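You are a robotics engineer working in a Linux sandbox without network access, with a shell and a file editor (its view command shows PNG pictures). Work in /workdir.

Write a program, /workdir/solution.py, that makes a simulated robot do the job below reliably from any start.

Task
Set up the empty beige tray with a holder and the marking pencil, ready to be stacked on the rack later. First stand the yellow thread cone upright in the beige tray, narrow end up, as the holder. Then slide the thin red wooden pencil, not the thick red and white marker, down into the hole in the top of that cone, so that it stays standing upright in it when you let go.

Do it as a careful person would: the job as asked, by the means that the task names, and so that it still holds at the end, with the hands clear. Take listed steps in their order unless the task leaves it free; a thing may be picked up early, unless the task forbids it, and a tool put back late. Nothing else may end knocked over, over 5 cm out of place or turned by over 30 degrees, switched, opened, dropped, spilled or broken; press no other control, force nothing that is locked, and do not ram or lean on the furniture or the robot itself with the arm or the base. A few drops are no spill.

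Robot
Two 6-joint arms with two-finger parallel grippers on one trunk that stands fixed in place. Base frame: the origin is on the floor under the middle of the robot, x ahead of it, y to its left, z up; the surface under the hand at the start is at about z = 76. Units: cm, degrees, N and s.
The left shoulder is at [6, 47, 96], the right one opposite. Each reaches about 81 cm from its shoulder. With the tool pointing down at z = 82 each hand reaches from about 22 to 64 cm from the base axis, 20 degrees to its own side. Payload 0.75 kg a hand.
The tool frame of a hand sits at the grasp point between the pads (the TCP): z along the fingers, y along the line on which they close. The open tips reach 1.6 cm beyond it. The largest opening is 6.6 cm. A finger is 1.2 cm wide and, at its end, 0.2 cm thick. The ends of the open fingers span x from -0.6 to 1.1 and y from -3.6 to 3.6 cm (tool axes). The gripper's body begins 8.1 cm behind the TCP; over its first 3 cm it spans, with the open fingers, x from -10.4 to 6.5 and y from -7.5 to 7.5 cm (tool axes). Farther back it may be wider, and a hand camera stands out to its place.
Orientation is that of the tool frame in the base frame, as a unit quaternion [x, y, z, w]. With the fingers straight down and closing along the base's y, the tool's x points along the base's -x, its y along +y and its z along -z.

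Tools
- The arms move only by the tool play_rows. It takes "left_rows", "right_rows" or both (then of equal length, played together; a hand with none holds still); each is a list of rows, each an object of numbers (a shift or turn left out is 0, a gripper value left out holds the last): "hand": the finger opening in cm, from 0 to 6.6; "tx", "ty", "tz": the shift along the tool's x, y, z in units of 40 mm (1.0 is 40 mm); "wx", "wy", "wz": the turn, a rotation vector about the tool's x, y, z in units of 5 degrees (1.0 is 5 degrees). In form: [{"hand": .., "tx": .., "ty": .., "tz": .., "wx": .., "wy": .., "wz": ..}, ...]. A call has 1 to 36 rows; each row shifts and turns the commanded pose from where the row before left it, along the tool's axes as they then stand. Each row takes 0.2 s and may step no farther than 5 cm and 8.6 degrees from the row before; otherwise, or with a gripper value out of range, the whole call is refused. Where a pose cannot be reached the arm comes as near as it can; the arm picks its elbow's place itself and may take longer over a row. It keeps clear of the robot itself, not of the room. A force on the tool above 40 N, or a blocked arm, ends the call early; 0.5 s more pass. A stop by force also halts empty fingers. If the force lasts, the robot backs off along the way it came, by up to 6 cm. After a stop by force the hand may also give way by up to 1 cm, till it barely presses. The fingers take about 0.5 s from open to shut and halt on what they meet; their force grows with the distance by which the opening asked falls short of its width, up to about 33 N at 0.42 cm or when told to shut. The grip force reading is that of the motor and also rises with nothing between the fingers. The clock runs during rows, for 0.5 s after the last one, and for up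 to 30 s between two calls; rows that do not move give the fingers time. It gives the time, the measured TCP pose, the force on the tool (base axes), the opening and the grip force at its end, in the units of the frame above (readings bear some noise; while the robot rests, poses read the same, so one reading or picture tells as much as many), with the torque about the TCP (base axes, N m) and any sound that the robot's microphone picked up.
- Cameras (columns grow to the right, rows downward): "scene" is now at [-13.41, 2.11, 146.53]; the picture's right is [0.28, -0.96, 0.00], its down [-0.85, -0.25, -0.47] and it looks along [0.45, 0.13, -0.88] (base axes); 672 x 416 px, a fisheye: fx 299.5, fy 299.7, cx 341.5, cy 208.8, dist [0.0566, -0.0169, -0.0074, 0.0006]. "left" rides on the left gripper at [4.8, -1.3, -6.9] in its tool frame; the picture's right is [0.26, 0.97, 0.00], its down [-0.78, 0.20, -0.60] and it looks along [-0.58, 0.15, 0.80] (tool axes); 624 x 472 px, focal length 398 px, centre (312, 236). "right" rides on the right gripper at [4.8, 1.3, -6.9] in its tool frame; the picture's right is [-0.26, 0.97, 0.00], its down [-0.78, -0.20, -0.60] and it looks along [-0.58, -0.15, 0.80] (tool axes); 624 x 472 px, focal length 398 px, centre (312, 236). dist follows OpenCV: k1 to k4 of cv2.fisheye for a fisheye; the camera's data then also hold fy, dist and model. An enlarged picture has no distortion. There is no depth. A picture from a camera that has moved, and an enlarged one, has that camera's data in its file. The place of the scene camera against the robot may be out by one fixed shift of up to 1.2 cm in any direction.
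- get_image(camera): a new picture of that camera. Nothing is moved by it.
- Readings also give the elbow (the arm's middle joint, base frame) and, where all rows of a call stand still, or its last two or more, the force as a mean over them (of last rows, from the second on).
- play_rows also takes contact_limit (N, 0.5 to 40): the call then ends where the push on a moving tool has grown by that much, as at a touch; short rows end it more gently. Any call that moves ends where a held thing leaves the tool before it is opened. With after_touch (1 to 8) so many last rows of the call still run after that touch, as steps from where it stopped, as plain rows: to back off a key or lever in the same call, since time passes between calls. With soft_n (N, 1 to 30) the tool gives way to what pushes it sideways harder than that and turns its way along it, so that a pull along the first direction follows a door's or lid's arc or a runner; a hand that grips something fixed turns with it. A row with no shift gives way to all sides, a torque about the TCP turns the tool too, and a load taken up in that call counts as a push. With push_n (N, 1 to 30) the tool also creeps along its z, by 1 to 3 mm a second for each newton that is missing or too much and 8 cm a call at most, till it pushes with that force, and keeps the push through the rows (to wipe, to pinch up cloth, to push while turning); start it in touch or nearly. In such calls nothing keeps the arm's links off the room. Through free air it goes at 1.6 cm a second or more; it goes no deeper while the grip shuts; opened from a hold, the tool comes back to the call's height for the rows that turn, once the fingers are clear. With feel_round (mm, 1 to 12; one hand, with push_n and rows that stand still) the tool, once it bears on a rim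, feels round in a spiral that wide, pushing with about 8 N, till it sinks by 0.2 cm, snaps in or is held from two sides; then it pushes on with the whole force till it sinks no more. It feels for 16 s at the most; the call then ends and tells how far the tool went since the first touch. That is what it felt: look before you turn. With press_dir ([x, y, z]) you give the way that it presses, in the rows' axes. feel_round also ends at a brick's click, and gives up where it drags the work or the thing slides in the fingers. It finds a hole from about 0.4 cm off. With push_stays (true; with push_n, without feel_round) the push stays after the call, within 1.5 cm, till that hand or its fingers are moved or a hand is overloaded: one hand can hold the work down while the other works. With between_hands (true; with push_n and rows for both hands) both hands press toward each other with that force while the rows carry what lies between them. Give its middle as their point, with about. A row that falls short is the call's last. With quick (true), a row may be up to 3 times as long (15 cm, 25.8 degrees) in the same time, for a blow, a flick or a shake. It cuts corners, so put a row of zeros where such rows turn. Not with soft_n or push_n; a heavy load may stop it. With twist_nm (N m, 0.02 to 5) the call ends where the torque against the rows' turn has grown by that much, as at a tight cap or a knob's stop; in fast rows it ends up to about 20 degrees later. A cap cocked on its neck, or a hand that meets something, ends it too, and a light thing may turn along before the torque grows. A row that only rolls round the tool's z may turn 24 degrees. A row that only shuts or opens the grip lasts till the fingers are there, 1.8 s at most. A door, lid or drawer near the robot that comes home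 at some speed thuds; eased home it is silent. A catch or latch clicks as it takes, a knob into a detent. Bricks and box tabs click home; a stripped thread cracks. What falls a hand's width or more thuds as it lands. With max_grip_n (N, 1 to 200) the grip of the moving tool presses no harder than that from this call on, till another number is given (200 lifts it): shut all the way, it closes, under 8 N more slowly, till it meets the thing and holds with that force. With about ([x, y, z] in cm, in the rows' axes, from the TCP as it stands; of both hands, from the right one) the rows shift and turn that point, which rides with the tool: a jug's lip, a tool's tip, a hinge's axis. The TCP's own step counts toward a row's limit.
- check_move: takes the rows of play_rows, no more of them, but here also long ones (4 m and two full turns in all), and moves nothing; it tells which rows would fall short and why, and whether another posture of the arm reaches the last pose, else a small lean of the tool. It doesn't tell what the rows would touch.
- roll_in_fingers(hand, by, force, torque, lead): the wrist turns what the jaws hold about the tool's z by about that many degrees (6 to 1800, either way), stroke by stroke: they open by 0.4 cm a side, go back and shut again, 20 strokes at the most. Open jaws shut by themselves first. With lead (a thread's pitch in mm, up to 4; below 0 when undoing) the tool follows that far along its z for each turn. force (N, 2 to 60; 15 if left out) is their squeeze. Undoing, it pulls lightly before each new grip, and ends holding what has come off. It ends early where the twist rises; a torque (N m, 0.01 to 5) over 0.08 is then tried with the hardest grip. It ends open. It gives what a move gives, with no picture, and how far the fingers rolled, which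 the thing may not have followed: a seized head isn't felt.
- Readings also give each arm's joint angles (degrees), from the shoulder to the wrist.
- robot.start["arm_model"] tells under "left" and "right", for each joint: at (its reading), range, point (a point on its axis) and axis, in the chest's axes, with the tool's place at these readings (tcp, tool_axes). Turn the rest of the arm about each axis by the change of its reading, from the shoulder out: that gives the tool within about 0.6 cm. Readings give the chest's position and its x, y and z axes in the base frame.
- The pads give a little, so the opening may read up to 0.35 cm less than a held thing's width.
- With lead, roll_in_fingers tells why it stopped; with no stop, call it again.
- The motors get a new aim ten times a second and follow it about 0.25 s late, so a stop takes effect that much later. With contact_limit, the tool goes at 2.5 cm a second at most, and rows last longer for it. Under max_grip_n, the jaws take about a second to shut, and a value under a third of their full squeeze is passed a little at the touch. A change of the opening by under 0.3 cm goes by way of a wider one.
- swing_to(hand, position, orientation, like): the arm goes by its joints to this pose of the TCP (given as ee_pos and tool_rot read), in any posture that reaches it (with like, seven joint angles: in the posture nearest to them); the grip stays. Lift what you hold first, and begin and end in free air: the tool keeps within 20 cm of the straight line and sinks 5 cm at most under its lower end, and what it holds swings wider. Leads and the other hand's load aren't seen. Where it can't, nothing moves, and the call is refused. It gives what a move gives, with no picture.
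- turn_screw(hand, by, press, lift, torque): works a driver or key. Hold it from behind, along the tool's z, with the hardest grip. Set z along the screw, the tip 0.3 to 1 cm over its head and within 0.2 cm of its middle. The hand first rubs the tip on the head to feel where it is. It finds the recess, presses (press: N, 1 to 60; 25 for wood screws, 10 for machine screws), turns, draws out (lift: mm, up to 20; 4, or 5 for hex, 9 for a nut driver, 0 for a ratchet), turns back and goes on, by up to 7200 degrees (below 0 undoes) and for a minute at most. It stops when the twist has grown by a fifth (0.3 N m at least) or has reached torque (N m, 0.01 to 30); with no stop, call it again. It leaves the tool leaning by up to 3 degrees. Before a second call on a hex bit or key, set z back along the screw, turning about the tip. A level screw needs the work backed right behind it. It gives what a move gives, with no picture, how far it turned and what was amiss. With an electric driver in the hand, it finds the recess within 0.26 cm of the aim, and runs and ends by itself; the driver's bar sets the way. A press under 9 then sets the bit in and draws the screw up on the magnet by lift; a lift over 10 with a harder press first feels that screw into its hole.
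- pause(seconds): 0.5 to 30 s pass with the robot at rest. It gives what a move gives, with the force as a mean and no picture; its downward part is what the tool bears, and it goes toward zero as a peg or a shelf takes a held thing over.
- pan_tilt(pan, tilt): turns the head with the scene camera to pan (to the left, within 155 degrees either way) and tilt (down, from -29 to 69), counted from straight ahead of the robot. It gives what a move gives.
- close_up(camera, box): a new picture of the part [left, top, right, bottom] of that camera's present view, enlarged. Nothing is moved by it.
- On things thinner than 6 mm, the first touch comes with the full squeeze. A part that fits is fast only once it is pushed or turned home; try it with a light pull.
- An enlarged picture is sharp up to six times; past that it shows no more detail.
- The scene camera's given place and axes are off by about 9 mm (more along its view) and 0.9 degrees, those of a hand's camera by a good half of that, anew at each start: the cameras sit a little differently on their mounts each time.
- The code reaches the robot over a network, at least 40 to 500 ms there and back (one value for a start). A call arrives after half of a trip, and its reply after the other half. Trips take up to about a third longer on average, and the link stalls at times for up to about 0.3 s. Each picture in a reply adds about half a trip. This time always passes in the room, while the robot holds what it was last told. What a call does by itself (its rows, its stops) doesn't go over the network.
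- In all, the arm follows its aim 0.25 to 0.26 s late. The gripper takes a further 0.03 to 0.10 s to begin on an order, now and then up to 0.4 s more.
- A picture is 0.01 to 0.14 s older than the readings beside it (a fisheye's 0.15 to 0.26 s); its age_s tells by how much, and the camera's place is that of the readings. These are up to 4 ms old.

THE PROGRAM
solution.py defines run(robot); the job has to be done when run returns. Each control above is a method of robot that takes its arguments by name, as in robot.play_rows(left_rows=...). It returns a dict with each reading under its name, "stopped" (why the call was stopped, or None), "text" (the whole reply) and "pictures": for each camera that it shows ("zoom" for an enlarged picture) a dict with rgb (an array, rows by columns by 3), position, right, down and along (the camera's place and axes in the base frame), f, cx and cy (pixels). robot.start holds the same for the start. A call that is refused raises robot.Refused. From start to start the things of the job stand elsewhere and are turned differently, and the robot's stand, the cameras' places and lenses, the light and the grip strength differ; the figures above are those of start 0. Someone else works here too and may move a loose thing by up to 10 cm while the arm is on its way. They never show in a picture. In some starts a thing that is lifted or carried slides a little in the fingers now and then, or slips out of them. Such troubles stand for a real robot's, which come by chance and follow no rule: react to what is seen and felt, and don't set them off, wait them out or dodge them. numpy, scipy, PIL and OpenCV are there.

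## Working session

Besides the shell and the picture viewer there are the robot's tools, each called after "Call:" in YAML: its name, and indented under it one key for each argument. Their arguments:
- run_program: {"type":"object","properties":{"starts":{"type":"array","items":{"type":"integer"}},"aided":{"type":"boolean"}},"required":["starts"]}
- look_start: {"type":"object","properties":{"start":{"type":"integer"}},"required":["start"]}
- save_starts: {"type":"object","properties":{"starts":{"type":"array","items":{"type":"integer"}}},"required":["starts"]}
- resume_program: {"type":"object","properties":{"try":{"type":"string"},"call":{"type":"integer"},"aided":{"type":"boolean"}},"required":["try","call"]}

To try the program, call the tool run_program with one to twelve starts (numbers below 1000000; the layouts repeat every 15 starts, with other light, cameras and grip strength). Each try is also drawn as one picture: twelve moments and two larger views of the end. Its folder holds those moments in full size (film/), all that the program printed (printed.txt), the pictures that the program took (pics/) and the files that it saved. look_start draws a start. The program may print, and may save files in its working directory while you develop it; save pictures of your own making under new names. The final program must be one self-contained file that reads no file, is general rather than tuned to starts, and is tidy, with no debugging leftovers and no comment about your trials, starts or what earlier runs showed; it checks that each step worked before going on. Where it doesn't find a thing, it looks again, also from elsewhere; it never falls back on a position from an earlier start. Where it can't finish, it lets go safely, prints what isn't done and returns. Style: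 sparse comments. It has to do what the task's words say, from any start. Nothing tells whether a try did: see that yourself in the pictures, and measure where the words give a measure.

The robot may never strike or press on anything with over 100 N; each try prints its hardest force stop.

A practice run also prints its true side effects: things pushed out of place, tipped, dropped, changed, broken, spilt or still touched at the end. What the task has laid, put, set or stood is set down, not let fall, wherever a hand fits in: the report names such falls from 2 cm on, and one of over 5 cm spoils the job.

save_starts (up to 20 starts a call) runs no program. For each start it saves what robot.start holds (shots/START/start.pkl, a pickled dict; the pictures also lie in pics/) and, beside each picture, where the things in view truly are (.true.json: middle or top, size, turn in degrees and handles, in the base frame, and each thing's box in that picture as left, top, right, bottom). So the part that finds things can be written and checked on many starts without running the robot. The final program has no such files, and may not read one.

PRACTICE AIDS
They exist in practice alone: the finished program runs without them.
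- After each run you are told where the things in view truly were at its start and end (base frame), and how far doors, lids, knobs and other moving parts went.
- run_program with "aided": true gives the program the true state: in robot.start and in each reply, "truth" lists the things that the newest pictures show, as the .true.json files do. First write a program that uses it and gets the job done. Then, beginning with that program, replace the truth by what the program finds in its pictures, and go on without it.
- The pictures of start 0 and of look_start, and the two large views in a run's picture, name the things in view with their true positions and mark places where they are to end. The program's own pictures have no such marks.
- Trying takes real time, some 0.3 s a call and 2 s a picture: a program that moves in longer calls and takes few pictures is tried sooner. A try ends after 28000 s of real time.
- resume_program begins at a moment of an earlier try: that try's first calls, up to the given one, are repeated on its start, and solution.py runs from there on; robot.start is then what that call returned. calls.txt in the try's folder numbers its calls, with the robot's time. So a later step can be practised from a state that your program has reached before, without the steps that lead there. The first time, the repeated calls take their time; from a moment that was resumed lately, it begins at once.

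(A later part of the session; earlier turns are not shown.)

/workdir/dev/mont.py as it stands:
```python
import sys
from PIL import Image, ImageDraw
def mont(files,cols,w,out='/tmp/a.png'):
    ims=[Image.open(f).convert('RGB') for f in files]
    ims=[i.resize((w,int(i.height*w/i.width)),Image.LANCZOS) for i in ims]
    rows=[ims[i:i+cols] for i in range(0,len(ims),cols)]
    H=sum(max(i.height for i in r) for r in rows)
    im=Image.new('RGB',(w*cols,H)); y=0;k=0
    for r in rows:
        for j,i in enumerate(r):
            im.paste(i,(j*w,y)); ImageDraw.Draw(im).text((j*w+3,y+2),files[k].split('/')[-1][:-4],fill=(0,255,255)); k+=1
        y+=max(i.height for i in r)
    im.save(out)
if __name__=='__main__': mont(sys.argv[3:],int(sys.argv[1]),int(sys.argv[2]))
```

View /tmp/a.png

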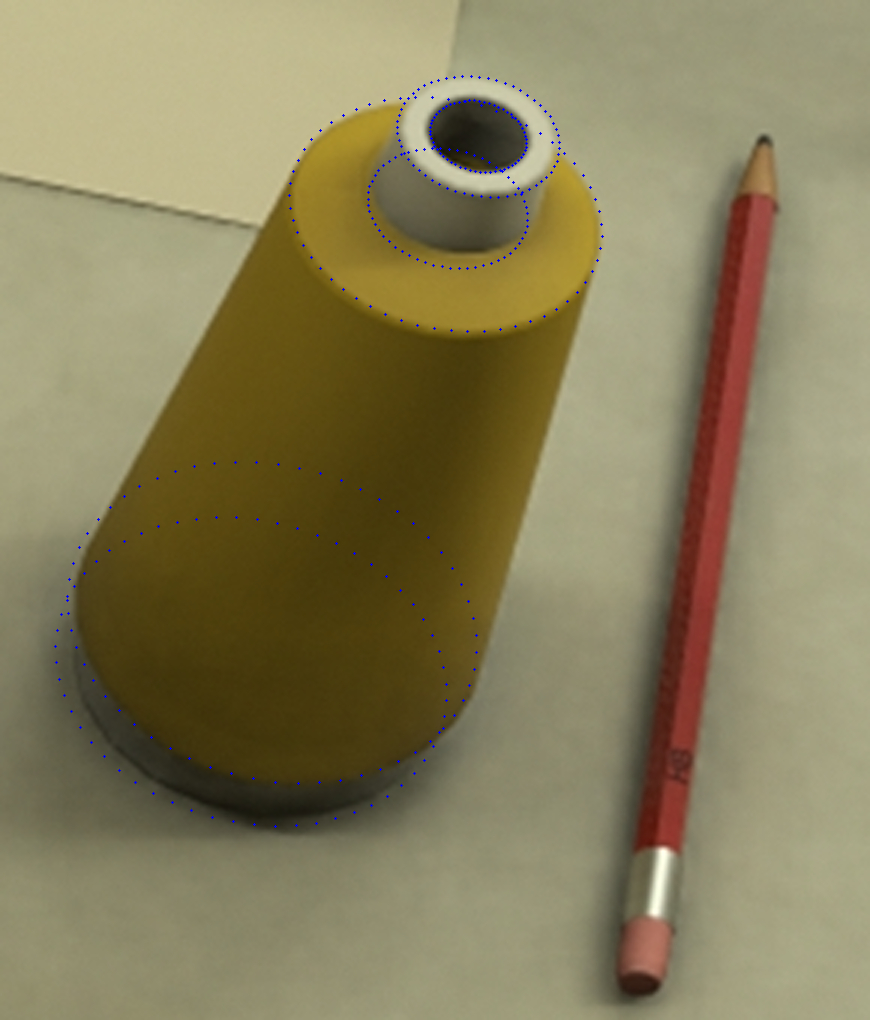

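```bash
cd /workdir/dev; cat > p1_geom.py <<'E'
"""Stands the yellow thread cone in the beige tray, then slides the red pencil into its hole."""
import cv2
import numpy as np
from scipy import ndimage, optimize, signal
from scipy.spatial.transform import Rotation

TABLE = 76.0
UP = np.array([0.0, 0.0, 1.0])


def unit(v):
    v = np.asarray(v, float)
    return v / np.maximum(np.linalg.norm(v, axis=-1, keepdims=True), 1e-12)


def norm(v):
    return float(np.linalg.norm(v))


def flat(v):
    return np.array([v[0], v[1], 0.0])


def at_height(v, z):
    return np.array([v[0], v[1], z])


def heading(degrees):
    return np.array([np.cos(np.radians(degrees)), np.sin(np.radians(degrees)), 0.0])


def azimuth(v):
    return float(np.degrees(np.arctan2(v[1], v[0])))


def wrap(degrees):
    return (degrees + 180.0) % 360.0 - 180.0


def angle(a, b):
    return float(np.degrees(np.arccos(np.clip(unit(a) @ unit(b), -1, 1))))


def turn(vector):
    return Rotation.from_rotvec(vector, degrees=True).as_matrix()


def turn_vector(R):
    return Rotation.from_matrix(R).as_rotvec(degrees=True)


def turn_onto(a, b):
    return turn(unit(np.cross(a, b)) * angle(a, b))


def euler(order, angles):
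    return Rotation.from_euler(order, angles, degrees=True).as_matrix()


def frame(z, x):
    z = unit(z)
    x = unit(x - z * (x @ z))
    return np.column_stack([x, np.cross(z, x), z])


class View:
    """A picture with its camera."""

    def __init__(self, picture):
        self.rgb = np.asarray(picture["rgb"], np.float32)
        self.p = np.array(picture["position"], float)
        axes = np.column_stack([picture["right"], picture["down"], picture["along"]])
        self.R = Rotation.from_matrix(axes).as_matrix()
        self.f = np.array([picture["f"], picture.get("fy", picture["f"])], float)
        self.c = np.array([picture["cx"], picture["cy"]], float)
        self.fisheye = picture["dist"] if picture.get("model") == "fisheye" else None
        self.size = np.array(self.rgb.shape[1::-1])

    def project(self, points):
        q = (np.asarray(points, float) - self.p) @ self.R
        if self.fisheye is None:
            return q[..., :2] / np.maximum(q[..., 2:], 0.1) * self.f + self.c
        r = np.maximum(np.linalg.norm(q[..., :2], axis=-1, keepdims=True), 1e-9)
        t = np.arctan2(r, q[..., 2:])
        t = t * (1 + sum(k * t ** (2 * i + 2) for i, k in enumerate(self.fisheye)))
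        return q[..., :2] / r * t * self.f + self.c

    def ray(self, pixels):
        m = (np.asarray(pixels, float) - self.c) / self.f
        return unit(np.concatenate([m, np.ones(m.shape[:-1] + (1,))], -1) @ self.R.T)

    def hit(self, pixels, z):
        d = self.ray(pixels)
        return self.p + d * (z - self.p[2]) / np.minimum(d[..., 2:], -1e-3)

    def scale(self, point):
        """Pixels per cm at a point."""
        return self.f[0] / max((point - self.p) @ self.R[:, 2], 1.0)

    def shows(self, pixels, margin=0):
        return np.all((pixels >= margin) & (pixels <= self.size - 1 - margin), axis=-1)

    def sample(self, pixels, image=None):
        pixels = np.asarray(pixels, np.float32)
        grid = pixels if pixels.ndim == 3 else pixels.reshape(1, -1, 2)
        out = cv2.remap(self.rgb if image is None else image, grid, None, cv2.INTER_LINEAR,
                        borderMode=cv2.BORDER_REPLICATE)
        return out if pixels.ndim == 3 else out[0]
E
cat > p3_arm.py <<'E'


class Arm:
    """One arm: its kinematics, and moves given as poses in the base frame."""

    def __init__(self, robot, readings, side):
        self.robot, self.readings, self.side = robot, readings, side
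        model = robot.start["arm_model"][side]
        point = np.array(model["point"])
        self.shoulder = point[1] + robot.start["chest position"]
        self.upper, self.fore = norm(point[3] - point[1]), norm(point[5] - point[3])
        self.hand = norm(model["tcp"] - point[5])
        self.bend = angle(point[3] - point[1], UP) * np.sign(point[3][0] - point[1][0]) - model["at"][1]
        self.limits = np.delete(model["range"], 2, axis=0)
        self.sign = 1.0 if side == "right" else -1.0

    def read(self, name):
        return self.readings[f"{self.side}_{name}"]

    @property
    def p(self):
        return np.array(self.read("ee_pos"), float)

    @property
    def R(self):
        return Rotation.from_quat(self.read("tool_rot")).as_matrix()

    @property
    def width(self):
        return self.read("grip_width")

    def bearing(self, p):
        return azimuth(p - self.shoulder)

    def posed(self, p, pitch, lean=0.0, roll=0.0):
        """Tool axes at p: pitch from straight up in the arm's plane, lean out of it, roll."""
        return euler("Z", self.bearing(p)) @ euler("YXZ", [pitch, lean, roll])

    def angles(self, p, R):
        a = Rotation.from_matrix(euler("Z", -self.bearing(p)) @ R).as_euler("YXZ", degrees=True)
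        return np.array([a[0] % 360, a[1], a[2]])

    def joints(self, p, R, spare=0.7):
        """Joint angles for a pose, or None where it is out of reach."""
        w = p - self.hand * R[:, 2] - self.shoulder
        r, d = norm(w[:2]), norm(w)
        if d > self.upper + self.fore - spare or d < 15 or r < 9:
            return None
        upper = np.arctan2(r, w[2]) - np.arccos((self.upper**2 + d**2 - self.fore**2) / (2 * self.upper * d))
        fore = np.degrees(np.arctan2(r - self.upper * np.sin(upper), w[2] - self.upper * np.cos(upper))) % 360
        M = euler("ZY", [azimuth(w), fore]).T @ R
        twist = (azimuth(M[:, 2]) + 90) % 180 - 90 if norm(M[:2, 2]) > 0.02 else 0.0
        M = euler("Z", -twist) @ M
        pitch = np.degrees(np.arctan2(M[0, 2], M[2, 2]))
        roll = azimuth((euler("Y", -pitch) @ M)[:, 0])
        lift = np.degrees(upper) - self.bend
        q = np.array([azimuth(w), lift, fore - lift, twist, pitch, roll])
        if np.any(q < self.limits[:, 0] + 1) or np.any(q > self.limits[:, 1] - 1):
            return None
        return q * [self.sign, 1, 1, self.sign, 1, self.sign]

    def call(self, reply):
        self.readings.update({k: v for k, v in reply.items() if k != "pictures"})
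        return reply["stopped"]

    def play(self, rows, **options):
        for i in range(0, len(rows), 36):
            stopped = self.call(self.robot.play_rows(**{f"{self.side}_rows": rows[i:i + 36]}, **options))
            if stopped:
                return stopped
        return None

    def path(self, p, R, speed=3.0, spin=7.0):
        """Poses along a straight line that keep the wrist within its range."""
        p0, a0, a1 = self.p, self.angles(self.p, self.R), self.angles(p, R)
        swing = norm(a1 - a0) + abs(self.bearing(p) - self.bearing(p0))
        n = max(1, int(np.ceil(1.35 * max(norm(p - p0) / speed, swing / spin))))
        while True:
            t = np.linspace(0, 1, n + 1)
            t = 0.3 * t + 0.7 * t * t * (3 - 2 * t)
            poses = [(p0 + s * (p - p0), self.posed(p0 + s * (p - p0), *(a0 + s * (a1 - a0)))) for s in t]
            if all(norm(turn_vector(a[1].T @ b[1])) < 8.3 for a, b in zip(poses, poses[1:])):
                return poses
            n += 2

    def move(self, p, R=None, opening=None, speed=3.0, spin=7.0, **options):
        """Goes to a pose; gives the reason where the move was stopped."""
        poses = self.path(np.asarray(p, float), self.R if R is None else R, speed, spin)
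        rows = []
        for (p0, R0), (p1, R1) in zip(poses, poses[1:]):
            values = [*(R0.T @ (p1 - p0) / 4), *(turn_vector(R0.T @ R1) / 5)]
            rows.append(dict(zip(("tx", "ty", "tz", "wx", "wy", "wz"), map(float, values))))
        if opening is not None:
            rows[0]["hand"] = float(opening)
        return self.play(rows, **options)

    def settle(self, p, R=None, within=0.15, tries=4):
        """Takes up what the soft joints leave of a move."""
        R = self.R if R is None else R
        for _ in range(tries):
            if norm(p - self.p) < within and norm(turn_vector(R.T @ self.R)) < 0.8:
                break
            stopped = self.move(p, R)
            if stopped:
                return stopped
        return None

    def reach(self, p, R=None, within=0.3, **options):
        R = self.R if R is None else R
        return self.move(p, R, **options) or self.settle(p, R, within)

    def grip(self, opening, **options):
        return self.play([{"hand": float(opening)}, {}, {}], **options)
E
cat > e3.py <<'E'


class Job:
    def __init__(s,robot):
        s.robot=robot; s.rd={k:v for k,v in robot.start.items() if k!='pictures'}
        s.L=Arm(robot,s.rd,'left'); s.A=Arm(robot,s.rd,'right'); s.T={}
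        s.note(robot.start)
    def note(s,r):
        for t in r.get('truth',[]):
            if t['name']!='thread cone' or t['centre'][0]<52 or t['centre'][1]<22: s.T[t['name']]=t
    def pic(s,c):
        r=s.robot.get_image(camera=c); s.note(r); return View(r['pictures'][c])
    def zoom(s,P,half):
        uv=s.scene.project(P); h=half*s.scene.f[0]/norm(np.array(P)-s.scene.p)
        r=s.robot.close_up(camera='scene',box=[float(uv[0]-h),float(uv[1]-h),float(uv[0]+h),float(uv[1]+h)]); s.note(r)
        return View(r['pictures']['zoom'])
    def rep(s,tag,A=None,names=()):
        A=A or s.A; s.note(s.rd)
        print(tag,'t',s.rd['time_s'],A.p,np.round(A.angles(A.p,A.R),1),'F',A.read('force'),'w',A.width,A.read('grasp_force'),'q',A.read('joint angles'),s.rd['stopped'],[(s.T[n]['centre'],s.T[n]['yaw'],s.T[n]['tilt']) for n in names])
def run(robot):
    j=Job(robot); A,L=j.A,j.L
    for X in (A,L): print(X.bend,X.joints(X.p,X.R),X.read('joint angles'))
    p=np.array([28,47,112.]); L.move(p,L.posed(p,180)); j.rep('Lpark',L)
    p=np.array([28,-52,112.]); A.move(p,A.posed(p,180)); j.rep('park')
    A.call(robot.pan_tilt(pan=-12,tilt=52)); j.scene=j.pic('scene')
    j.zoom([38,-15,76],42)
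    C=np.array(j.T['thread cone']['centre']); T=np.array(j.T['button tray']['centre'])
    g=at_height(C,TABLE+8.3); R=A.posed(g,120); g=g-0.3*unit(flat(R[:,2]))
    s=g-9*R[:,2]
    A.move(at_height(s,104),R); j.rep('over')
    A.reach(s,R); j.rep('stand'); j.pic('right'); j.zoom(C,12)
    A.reach(g,R,speed=1.5); j.rep('at',names=['thread cone']); j.pic('right');  j.zoom(C,12)
    A.grip(0); j.rep('grip',names=['thread cone']); g=A.p
    A.reach(g+3.8*UP,speed=1.5); j.pic('right');  j.zoom(C,12); j.rep('lift',names=['thread cone'])
    t=at_height(T,g[2]+3.8); R=A.posed(t,120)
    A.reach(t,R,speed=2); j.zoom(T,14); j.rep('carry',names=['thread cone'])
    A.reach(t-2.4*UP,R,speed=1); j.rep('low',names=['thread cone'])
    A.play([{}]*8,push_n=4,press_dir=list(map(float,-A.R.T@UP))); j.pic('right'); j.rep('push',names=['thread cone']); print(j.rd['text'][:200])
    A.grip(6.6); j.rep('open',names=['thread cone'])
    A.move(A.p-9*A.R[:,2],speed=2); j.pic('right'); j.rep('back',names=['thread cone'])
    A.move(at_height(A.p,104))
    P=j.T['pencil']; d=heading(P['yaw']); g=np.array(P['centre'])-d*(8.6-3.0); g[2]=TABLE+1.6
    R=frame(-UP,d); print('q',A.joints(g,R))
    A.move(at_height(g,100),R,opening=6.6); A.reach(at_height(g,90),R); j.rep('hover'); j.pic('right'); j.zoom(P['centre'],12)
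    A.reach(g+3*UP,R,opening=3.0); j.pic('right'); j.rep('near')
    A.reach(g+0.7*UP,R,speed=1); j.rep('low')
    A.play([{}]*8,push_n=3); j.rep('push'); j.pic('right')
    A.grip(0); j.rep('grip',names=['pencil']); j.pic('right')
    A.move(A.p+4*UP,speed=1.5); j.pic('right'); j.zoom(A.p,14); j.rep('lift',names=['pencil'])
    A.move(at_height(A.p,98))
    p=np.array([35,-22,104.]); A.move(p,A.posed(p,180)); j.rep('roll',names=['pencil'])
    A.move(p,A.posed(p,90)); j.pic('right'); j.zoom(A.p-6*UP,14); j.rep('up',names=['pencil'])
    C=np.array(j.T['thread cone']['centre']); top=at_height(C,C[2]+5.8)
    az=-70; lp=top-heading(az)*19+UP*17; LR=frame(euler('ZY',[az,159])[:,2],-heading(az))@euler('Z',-15); print(L.joints(lp,LR))
    L.reach(lp,LR); j.rep('L',L)
    t=top+UP*(14.2+2.5)
    R=euler('Z',12)@A.posed(t,90); t=t-1.2*R[:,2]
    A.reach(t,R); j.pic('left'); j.zoom(top+3*UP,15); j.rep('above',names=['pencil','thread cone']); print(j.T['pencil'])
E
cat p1_geom.py p3_arm.py e3.py > ../solution.py
```

```text
(no output)
```

Call:
run_program:
  starts: [0]
  aided: true

```text
start 0: the program ran to its end; ended at 85 s after 57 calls; force stops 0; side effects: pencil is still touched; picture: runs/004_start0/film.png
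truly, at the start (base frame, cm): thread cone middle [47.5, -7.7, 81.8], turned -63.0 degrees; button tray middle [39.9, 9.8, 77.0], turned 114.0 degrees; pencil middle [51.4, -14.0, 76.4], turned -1.0 degrees; pocket piece middle [61.5, -3.0, 76.0]; lamp button middle [66.1, -24.5, 79.7], slid to -0.0 (shut 0.0, open 0.2); lamp gooseneck middle [72.8, -25.7, 92.3], turned to 0.2 degrees (shut 0.0, open -30.0); gooseneck lamp middle [64.5, -24.5, 77.7], turned 90.0 degrees; marker pen middle [42.5, -47.8, 76.9], turned 90.0 degrees; table drawer middle [47.7, 11.0, 66.2], slid to 0.0 (shut 0.0, open 22.0)
truly, at the end (base frame, cm): thread cone middle [39.9, 10.4, 82.2], turned -47.0 degrees; button tray middle [39.9, 9.8, 77.0], turned 114.0 degrees; pencil middle [39.8, 10.8, 98.8], turned -50.0 degrees; pocket facing middle [61.5, 13.0, 76.0]; thread cone middle [63.0, 44.0, 88.2], turned 90.0 degrees; pocket piece middle [61.5, -3.0, 76.0]; table drawer middle [47.7, 11.0, 66.2], slid to 0.0 (shut 0.0, open 22.0); test swatch middle [61.0, 28.0, 76.0]
truly, parts that move: lamp button slides from 0 (shut) to 2 (open) mm: -0 at the start, -0 to -0 on the way, -0 at the end; lamp gooseneck turns from 0 (shut) to -30 (open) degrees: 0.2 at the start, 0.2 to 0.2 on the way, 0.2 at the end; table drawer slides from 0 (shut) to 220 (open) mm: 0 at the start, 0 to 0 on the way, 0 at the end; presser foot lifter turns from 0 (shut) to 70 (open) degrees: -0 at the start, -0 to -0 on the way, -0 at the end
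.0, 1)]
time_s: 37.1
left_ee_pos: [28.03, 47.19, 111.81]
left_tool_rot: [-0.003, 1.0, -0.011, -0.002]
left_force: [2.8, -0.7, -0.1]
left_mean force: [3.11, -0.34, 0.05]
left_ft_torque: [0.03, -0.02, 0.03]
lef
open t 38.6 [40.04  9.86 83.87] [ 1.195e+02  1.000e-01 -2.000e-01] F [-5.2, -6.2, 4.8] w 6.59 0.1 q [59.1, 45.8, 0.0, 83.5, 0.5, -9.7, -0.7] None [([39.9, 10.4, 82.2], -47.0, 0)]
back t 40.6 [35.87  2.97 86.21] [ 1.216e+02  1.000e-01 -1.000e-01] F [7.6, 12.9, -7.5] w 6.59 0.0 q [59.2, 31.3, 0.0, 105.5, 0.6, -15.2, -0.7] None [([39.9, 10.4, 82.2], -47.0, 0)]
q [  39.74071079   46.1243942    73.69449122    0.           60.18111458
 -139.25928921]
hover t 53.0 [ 45.87 -13.98  89.91] [ 1.801e+02 -1.000e-01 -1.395e+02] F [3.8, 1.7, 5.9] w 6.59 0.1 q [39.6, 36.3, 0.0, 66.8, 0.0, 77.0, -139.4] None []
near t 54.9 [ 45.91 -13.89  80.6 ] [ 1.799e+02  1.000e-01 -1.393e+02] F [3.1, 1.5, 5.0] w 3.01 0.0 q [39.7, 43.2, 0.0, 72.9, -0.1, 63.8, -139.3] None []
low t 56.4 [ 45.83 -13.93  78.37] [ 179.8   -0.  -139.3] F [3.0, 2.0, 5.4] w 3.01 0.1 q [39.7, 45.2, 0.0, 73.8, -0.1, 60.8, -139.3] None []
push t 58.6 [ 45.83 -13.92  77.6 ] [ 1.798e+02  1.000e-01 -1.393e+02] F [-0.4, -2.1, 11.0] w 2.92 0.2 q [39.7, 45.9, 0.0, 74.0, -0.1, 59.7, -139.3] None []
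grip t 60.2 [ 45.75 -13.73  77.59] [ 179.6    0.2 -139.2] F [-2.7, -1.7, 6.3] w 0.51 32.9 q [40.0, 46.0, 0.0, 74.0, -0.3, 59.6, -138.9] None [([51.4, -13.5, 76.4], 3.0, 21)]
lift t 61.7 [ 45.01 -14.4   78.87] [ 182.6    0.4 -139.3] F [-0.7, -1.7, -9.0] w 0.51 33.1 q [40.1, 44.7, 0.0, 73.7, -0.5, 64.1, -139.0] None [([50.7, -14.3, 77.6], 3.0, 18)]
roll t 70.6 [ 35.11 -22.08 104.87] [179.1  -0.   -0.2] F [12.7, 9.5, 4.9] w 0.51 33.0 q [40.6, 4.0, 0.0, 87.4, 0.0, 87.8, -0.2] None [([31.3, -26.2, 103.7], -137.0, 22)]
up t 74.8 [ 34.73 -22.14 105.19] [88.2  0.3 -0.1] F [2.4, -1.0, 8.2] w 0.51 33.1 q [41.2, -15.9, 0.0, 152.8, 0.8, -48.6, -0.6] None [([35.7, -20.9, 99.4], -46.0, 91)]
[ 25.68382798 -15.26779478 110.74121228  15.46591444  69.86152955
 -32.79252503]
L t 79.1 [ 33.26  28.12 104.9 ] [162.9  12.2  18.9] F [-6.9, 3.4, -1.0] w 6.58 0.0 q [26.0, -15.2, 0.0, 110.8, 15.5, 70.0, -32.9] None []
above t 84.3 [ 39.6    9.4  104.58] [ 90.4 -12.1   0. ] F [-2.1, -2.0, 2.0] w 0.51 33.1 q [54.0, 29.6, 0.0, 89.1, -33.2, -32.8, 28.8] None [([39.9, 10.7, 98.7], -55.0, 89), ([39.9, 10.4, 82.2], -47.0, 0)]
{'name': 'pencil', 'centre': [39.9, 10.7, 98.7], 'size': [17.2, 0.8, 0.8], 'yaw': -55.0, 'tilt': 89, 'foot_top_z': [90.1, 107.3]}
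```

```bash
cd /workdir; head -14 runs/004_start0/printed.txt; ls runs/004_start0/pics/*.png | xargs -n1 basename | tr '\n' ' '; python3 dev/mont.py 5 310 $(ls runs/004_start0/pics/*.png | tail -n +5)
```

```text
11.223764443802123 [5.06617992e+01 1.05189827e+01 7.60807853e+01 6.41094372e-02
 9.40452883e+01 5.06659619e+01] [50.7, 10.5, 0.0, 76.1, 0.0, 94.0, 50.6]
11.23533012640728 [6.06938706e+01 1.94451225e+01 6.31646529e+01 1.95204717e-02
 9.80581149e+01 6.06964942e+01] [60.8, 19.5, 0.0, 63.2, 0.0, 98.1, 60.7]
Lpark t 5.5 [ 28.1   47.12 111.42] [180.9   1.3   0.2] F [1.8, -0.5, -7.3] w 6.58 0.1 q [-1.3, -24.5, 0.0, 103.7, 1.2, 101.8, -1.0] None []
park t 10.5 [ 27.94 -52.15 111.54] [180.6  -1.1  -0.7] F [-1.6, 1.3, -7.4] w 6.59 0.1 q [-14.2, -23.9, 0.0, 103.0, 1.1, 101.6, -1.5] None []
over t 17.6 [ 41.49 -13.64 103.71] [120.9   0.4  -0.9] F [-7.4, -8.2, -0.1] w 6.59 0.2 q [43.5, -3.3, 0.0, 117.5, -6.5, 6.7, 5.7] None []
stand t 20.5 [ 41.66 -13.07  88.77] [ 1.197e+02 -1.000e-01 -2.000e-01] F [1.2, 2.5, 6.4] w 6.59 0.0 q [43.5, 16.7, 0.0, 127.5, -0.3, -24.3, -0.1] None []
at t 23.9 [47.32 -7.87 84.2 ] [ 1.204e+02 -1.000e-01  2.000e-01] F [-10.2, -8.8, 4.2] w 6.59 0.1 q [43.5, 32.8, 0.0, 109.3, 0.1, -21.7, 0.1] None [([47.5, -7.7, 81.8], -63.0, 0)]
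grip t 25.6 [47.42 -7.89 84.24] [120.3   0.2   0.2] F [-2.2, -3.9, 5.8] w 4.54 33.5 q [43.5, 32.9, 0.0, 109.2, 1.1, -21.7, -0.8] None [([47.2, -7.4, 81.8], -63.0, 0)]
lift t 28.0 [47.26 -7.75 88.06] [120.3  -0.   -0.2] F [6.0, 7.1, -9.6] w 4.56 33.2 q [43.5, 27.3, 0.0, 109.1, -0.1, -16.0, -0.1] None [([47.1, -7.3, 85.6], -62.0, 1)]
carry t 32.5 [39.83  9.91 88.04] [1.203e+02 1.000e-01 1.000e-01] F [-11.5, -14.3, 2.2] w 4.56 32.6 q [59.3, 40.6, 0.0, 83.3, 3.7, -3.5, -3.6] None [([39.6, 10.2, 85.7], -47.0, 1)]
low t 34.9 [39.9   9.99 85.84] [ 1.197e+02 -2.000e-01  1.000e-01] F [0.5, 3.2, 4.2] w 4.56 33.4 q [59.2, 43.4, 0.0, 83.4, -2.5, -7.1, 2.5] None [([39.7, 10.3, 83.5], -47.0, 1)]
push t 37.1 [40.08  9.98 84.57] [ 1.188e+02  1.000e-01 -1.000e-01] F [-5.7, -7.8, 8.7] w 4.56 32.9 q [59.1, 45.2, 0.0, 83.5, 0.8, -9.8, -0.9] None [([39.9, 10.4, 82.2], -47.0, 1)]
000_left.png 000_right.png 000_scene.png 006_scene.png 007_zoom.png 012_right.png 013_zoom.png 017_right.png 018_zoom.png 022_right.png 023_zoom.png 027_zoom.png 032_right.png 036_right.png 042_right.png 043_zoom.png 045_right.png 049_right.png 051_right.png 054_right.png 055_zoom.png 060_right.png 061_zoom.png 069_left.png 070_zoom.png 
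```

View /tmp/a.png

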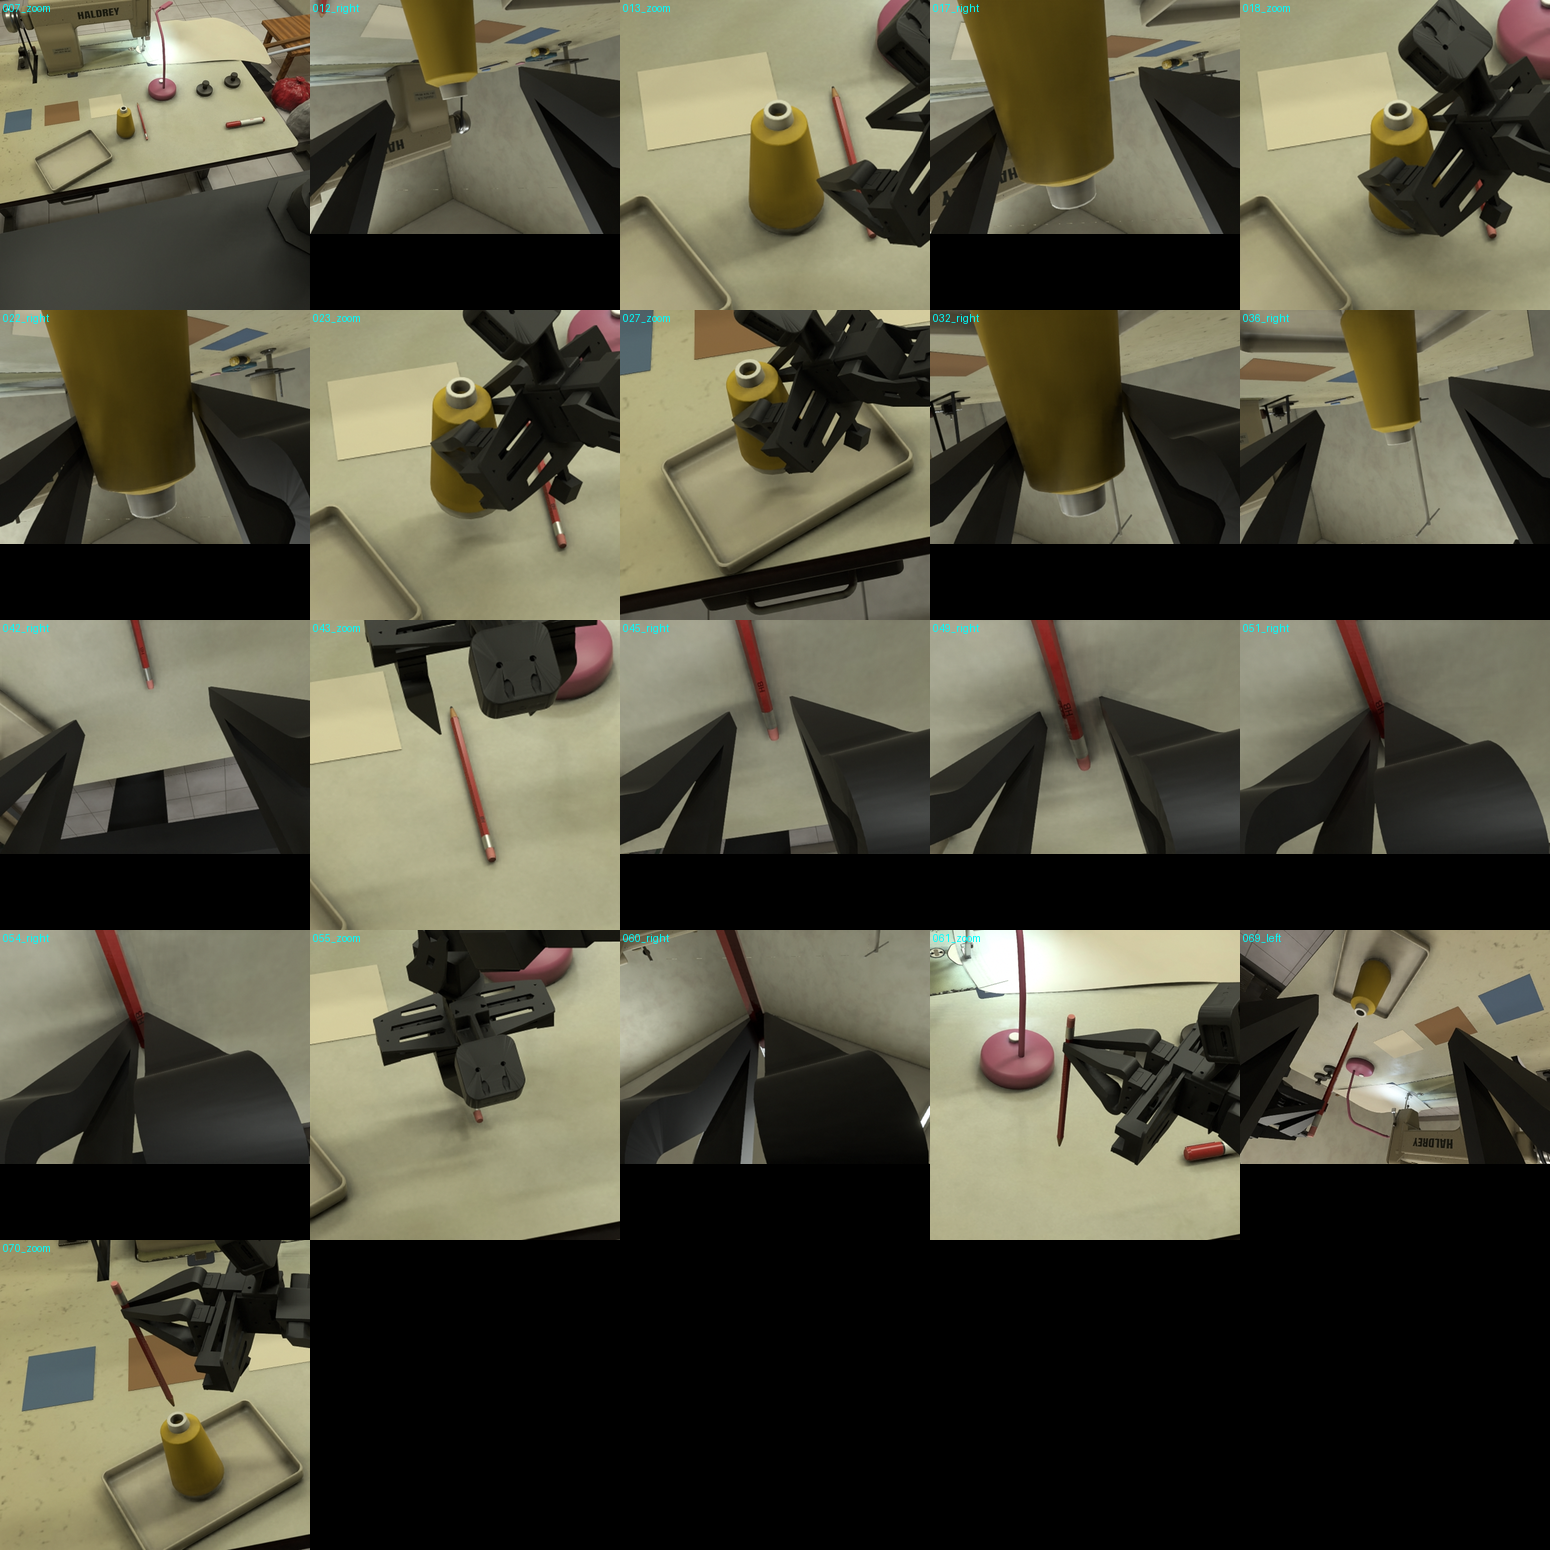

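```bash
cd /workdir/dev; python3 - <<'E'
s=open('e3.py').read()
s=s[:s.index('def run(robot)')]
open('ej.py','w').write(s)
E
cat > e4.py <<'E'
def run(robot):
    j=Job(robot); A,L=j.A,j.L
    j.scene=j.pic('scene'); A.play([{}])
    C=np.array(j.T['thread cone']['centre']); top=at_height(C,C[2]+5.8); N=['pencil','thread cone']
    R=A.R
    for k in range(3):
        d=flat(np.array(j.T['thread cone']['centre'])-j.T['pencil']['centre'])
        A.settle(A.p+d,R,0.08); j.rep('al',names=N)
    p=A.p
    for k in range(7):
        A.move(p-UP*2*(k+1),R,speed=0.5); j.rep('down',names=N)
        if k in(2,5): j.pic('left'); j.zoom(top+3*UP,15)
    A.play([{}]*6,push_n=2,press_dir=list(map(float,-A.R.T@UP))); j.rep('push',names=N); j.pic('left'); j.zoom(top+3*UP,12)
    A.grip(2.5); j.rep('open',names=N)
    A.move(A.p-6*A.R[:,2]+UP,speed=1); j.rep('back',names=N); j.pic('left'); j.zoom(top,10)
E
cat p1_geom.py p3_arm.py ej.py e4.py > ../solution.py; tail -4 ../runs/004_start0/calls.txt
```

```text
54 83.5 s play_rows
55 84.3 s play_rows
56 84.4 s get_image
57 84.6 s close_up
```

Call:
resume_program:
  try: "004_start0"
  call: 55
  aided: true

```text
start 0: the program ran to its end; ended at 112 s after 29 calls; force stops 0; side effects: none; picture: runs/005_start0/film.png
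truly, at the start (base frame, cm): thread cone middle [47.5, -7.7, 81.8], turned -63.0 degrees; button tray middle [39.9, 9.8, 77.0], turned 114.0 degrees; pencil middle [51.4, -14.0, 76.4], turned -1.0 degrees; pocket piece middle [61.5, -3.0, 76.0]; lamp button middle [66.1, -24.5, 79.7], slid to -0.0 (shut 0.0, open 0.2); lamp gooseneck middle [72.8, -25.7, 92.3], turned to 0.2 degrees (shut 0.0, open -30.0); gooseneck lamp middle [64.5, -24.5, 77.7], turned 90.0 degrees; marker pen middle [42.5, -47.8, 76.9], turned 90.0 degrees; table drawer middle [47.7, 11.0, 66.2], slid to 0.0 (shut 0.0, open 22.0)
truly, at the end (base frame, cm): thread cone middle [39.8, 10.4, 82.2], turned -45.0 degrees; button tray middle [39.9, 9.8, 77.0], turned 114.0 degrees; pencil middle [39.8, 10.6, 85.0], turned -75.0 degrees; table drawer middle [47.7, 11.0, 66.2], slid to 0.0 (shut 0.0, open 22.0); pocket piece middle [61.5, -3.0, 76.0]; pocket facing middle [61.5, 13.0, 76.0]; test swatch middle [61.0, 28.0, 76.0]; thread cone middle [63.0, 44.0, 88.2], turned 90.0 degrees; gooseneck lamp middle [64.5, -24.5, 77.7], turned 90.0 degrees; lamp button middle [66.1, -24.5, 79.7], slid to -0.0 (shut 0.0, open 0.2)
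truly, parts that move: lamp button slides from 0 (shut) to 2 (open) mm: -0 at the start, -0 to -0 on the way, -0 at the end; lamp gooseneck turns from 0 (shut) to -30 (open) degrees: 0.2 at the start, 0.2 to 0.2 on the way, 0.2 at the end; table drawer slides from 0 (shut) to 220 (open) mm: 0 at the start, 0 to 0 on the way, 0 at the end; presser foot lifter turns from 0 (shut) to 70 (open) degrees: -0 at the start, -0 to -0 on the way, -0 at the end
7.3] None [([40.0, 10.4, 98.4], -47.0, 89), ([39.9, 10.4, 82.2], -48.0, 0)]
al t 88.8 [ 39.57   9.02 104.37] [ 90.2 -12.1  -0.6] F [9.0, 12.9, -4.8] w 0.54 32.9 q [53.8, 29.4, 0.0, 90.2, -32.6, -33.7, 27.4] None [([39.9, 10.3, 98.4], -46.0, 89), ([39.9, 10.4, 82.2], -48.0, 0)]
al t 92.0 [ 39.35   9.16 104.59] [ 89.6 -12.1  -0.5] F [1.4, 4.0, -2.5] w 0.54 32.7 q [54.0, 29.3, 0.0, 90.2, -32.2, -34.2, 27.0] None [([39.7, 10.5, 98.7], -38.0, 90), ([39.9, 10.4, 82.2], -48.0, 0)]
down t 93.8 [ 39.59   9.06 104.41] [ 88.3 -11.7  -0.3] F [3.1, 1.9, 5.8] w 0.54 32.9 q [54.0, 29.9, 0.0, 90.5, -29.4, -35.8, 24.3] None [([40.0, 10.6, 98.5], -18.0, 91), ([39.9, 10.4, 82.2], -48.0, 0)]
down t 96.6 [ 39.28   9.1  100.62] [ 89.8 -11.8  -0.3] F [2.9, 2.6, 6.0] w 0.54 33.2 q [54.2, 33.1, 0.0, 92.2, -27.8, -38.8, 22.0] None [([39.5, 10.5, 94.7], -42.0, 90), ([39.9, 10.4, 82.2], -48.0, 0)]
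down t 98.4 [39.31  9.21 98.58] [ 90.2 -11.9  -0.2] F [-0.1, -2.5, 4.5] w 0.54 32.5 q [54.2, 35.4, 0.0, 92.3, -26.7, -40.5, 20.6] None [([39.5, 10.6, 92.6], -49.0, 89), ([39.9, 10.4, 82.2], -48.0, 0)]
down t 100.7 [39.35  9.18 96.61] [ 89.9 -11.7  -0.3] F [1.2, 3.2, 5.7] w 0.54 32.6 q [54.2, 37.8, 0.0, 92.6, -25.0, -43.2, 18.3] None [([39.5, 10.6, 90.7], -43.0, 90), ([39.9, 10.4, 82.2], -48.0, 0)]
down t 102.5 [39.35  9.12 94.26] [ 90.4 -11.7  -0.3] F [-4.5, -7.7, 6.4] w 0.54 33.2 q [54.2, 40.6, 0.0, 92.6, -23.8, -45.3, 16.8] None [([39.5, 10.5, 88.3], -50.0, 89), ([39.9, 10.4, 82.2], -48.0, 1)]
down t 104.1 [39.27  9.1  92.36] [ 90.2 -12.   -0.1] F [-7.3, -11.6, 6.4] w 0.54 33.4 q [54.2, 43.1, 0.0, 92.4, -23.2, -47.7, 15.8] None [([39.3, 10.5, 86.4], -49.0, 89), ([39.7, 10.5, 82.3], -48.0, 2)]
down t 106.0 [39.32  9.14 90.89] [ 89.3 -11.8   0. ] F [-8.8, -11.0, 7.4] w 0.54 32.6 q [54.2, 45.6, 0.0, 91.8, -22.2, -50.2, 14.6] None [([39.4, 10.7, 85.0], -37.0, 90), ([39.7, 10.5, 82.3], -48.0, 2)]
push t 107.8 [39.41  9.24 90.87] [ 88.8 -11.7   0.1] F [-6.5, -10.1, 8.7] w 0.54 33.2 q [54.2, 46.0, 0.0, 91.4, -21.9, -50.6, 14.4] None [([39.5, 10.8, 85.0], -37.0, 90), ([39.7, 10.5, 82.3], -48.0, 2)]
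open t 109.5 [39.4   9.24 90.47] [ 89.1 -11.7  -0.1] F [-4.9, -7.9, 5.5] w 2.53 0.1 q [54.2, 46.4, 0.0, 91.3, -21.9, -50.6, 14.2] None [([39.9, 10.5, 85.0], 155.0, 90), ([39.9, 10.4, 82.2], -48.0, 0)]
back t 112.0 [37.23  3.73 89.36] [ 91.1 -12.9   0.3] F [7.3, 11.6, -10.7] w 2.53 0.1 q [52.1, 40.6, 0.0, 106.4, -22.8, -58.0, 12.7] None [([40.2, 11.4, 85.0], -109.0, 83), ([40.0, 11.0, 82.4], -45.0, 6)]
```

```bash
cd /workdir; cat > dev/d.py <<'E'
import sys,json,pickle,glob,os,time
for _p in ['p1_geom','p2_see','p3_arm']:
    if os.path.exists(f'/workdir/dev/{_p}.py'): exec(compile(open(f'/workdir/dev/{_p}.py').read(),_p,'exec'))
np.set_printoptions(precision=2,suppress=True,linewidth=200)
def load(f):
    f=f[:-4] if f.endswith('.png') else f
    d=json.load(open(f+'.json')); d['rgb']=cv2.imread(f+'.png')[...,::-1].copy(); return View(d)
def show(rgb,f='/tmp/a.png'): cv2.imwrite(f,np.clip(rgb,0,255).astype(np.uint8)[...,::-1])
def tile(ims,cols,w=None):
    ims=[np.clip(i,0,255).astype(np.uint8) for i in ims]
    if w: ims=[cv2.resize(i,(w,int(i.shape[0]*w/i.shape[1])),interpolation=cv2.INTER_AREA) for i in ims]
    H=max(i.shape[0] for i in ims);W=max(i.shape[1] for i in ims)
    out=np.zeros((H*((len(ims)+cols-1)//cols),W*cols,3),np.uint8)
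    for k,i in enumerate(ims): out[k//cols*H:k//cols*H+i.shape[0],k%cols*W:k%cols*W+i.shape[1]]=i
    return out
def dots(im,uv,col=(0,255,255),r=1):
    for u in np.reshape(uv,(-1,2)):
        if abs(u).max()<5000: cv2.circle(im,(int(round(u[0])),int(round(u[1]))),r,col,-1)
E
cat > dev/e5.py <<'E'
def run(robot):
    j=Job(robot); A,L=j.A,j.L
    p=np.array([28,47,112.]); L.move(p,L.posed(p,180))
    p=np.array([28,-52,112.]); A.move(p,A.posed(p,180))
    A.call(robot.pan_tilt(pan=-12,tilt=52)); j.scene=j.pic('scene')
    j.zoom([42,-15,76],38)
    j.zoom(j.T['thread cone']['centre'],10); j.zoom(j.T['pencil']['centre'],12); j.zoom(j.T['button tray']['centre'],16)
    import json; json.dump(j.T,open('truth.json','w'))
E
cat > /tmp/t.py <<'E'
from d import *
ims=[]
for s in range(20):
    for c in ('left','right'):
        v=load(f'shots/{s}/pics/000_{c}')
        ims.append(v.rgb)
show(tile(ims[1::2],5,310))
for s in range(20):
    out=[]
    for c in ('left','right'):
        v=load(f'shots/{s}/pics/000_{c}')
        g=cv2.GaussianBlur(v.rgb,(0,0),1).max(-1)
        n,lab=cv2.connectedComponents((g<62).astype(np.uint8))
        for seed in ((5,400),(615,330)) if c=='right' else ((5,330),(615,400)):
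            ys,xs=np.nonzero(lab==lab[seed[1],seed[0]])
            out.append((int(xs[ys.argmin()]),int(ys.min())))
    print(s,out,v.f,v.c,load(f'shots/{s}/pics/000_scene').f)
E
./py /tmp/t.py
```

```text
0 [(147, 130), (435, 198), (0, 0), (621, 126)] [398. 398.] [312. 236.] [299.5 299.7]
1 [(66, 105), (0, 0), (162, 198), (447, 127)] [398. 398.] [312. 236.] [299.5 299.7]
2 [(175, 139), (429, 202), (0, 0), (453, 114)] [398. 398.] [312. 236.] [299.5 299.7]
3 [(148, 101), (451, 210), (164, 188), (392, 0)] [398. 398.] [312. 236.] [299.5 299.7]
4 [(59, 129), (456, 219), (0, 0), (434, 125)] [398. 398.] [312. 236.] [299.5 299.7]
5 [(63, 105), (481, 179), (0, 0), (454, 106)] [398. 398.] [312. 236.] [299.5 299.7]
6 [(188, 130), (460, 198), (190, 200), (464, 132)] [398. 398.] [312. 236.] [299.5 299.7]
7 [(197, 126), (0, 0), (0, 0), (449, 123)] [398. 398.] [312. 236.] [299.5 299.7]
8 [(189, 100), (0, 0), (0, 0), (472, 98)] [398. 398.] [312. 236.] [299.5 299.7]
9 [(181, 150), (437, 209), (177, 214), (458, 149)] [398. 398.] [312. 236.] [299.5 299.7]
10 [(171, 137), (349, 177), (180, 183), (451, 117)] [398. 398.] [312. 236.] [299.5 299.7]
11 [(143, 131), (441, 199), (0, 0), (424, 119)] [398. 398.] [312. 236.] [299.5 299.7]
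12 [(178, 112), (0, 0), (179, 192), (500, 113)] [398. 398.] [312. 236.] [299.5 299.7]
13 [(133, 117), (348, 181), (161, 199), (440, 128)] [398. 398.] [312. 236.] [299.5 299.7]
14 [(147, 122), (453, 194), (167, 201), (470, 129)] [398. 398.] [312. 236.] [299.5 299.7]
15 [(172, 132), (460, 204), (176, 200), (433, 138)] [398. 398.] [312. 236.] [299.5 299.7]
16 [(215, 136), (0, 0), (175, 191), (462, 121)] [398. 398.] [312. 236.] [299.5 299.7]
17 [(119, 106), (0, 0), (119, 204), (425, 131)] [398. 398.] [312. 236.] [299.5 299.7]
18 [(146, 91), (50, 0), (170, 202), (455, 133)] [398. 398.] [312. 236.] [299.5 299.7]
19 [(149, 104), (0, 0), (0, 0), (446, 100)] [398. 398.] [312. 236.] [299.5 299.7]
```

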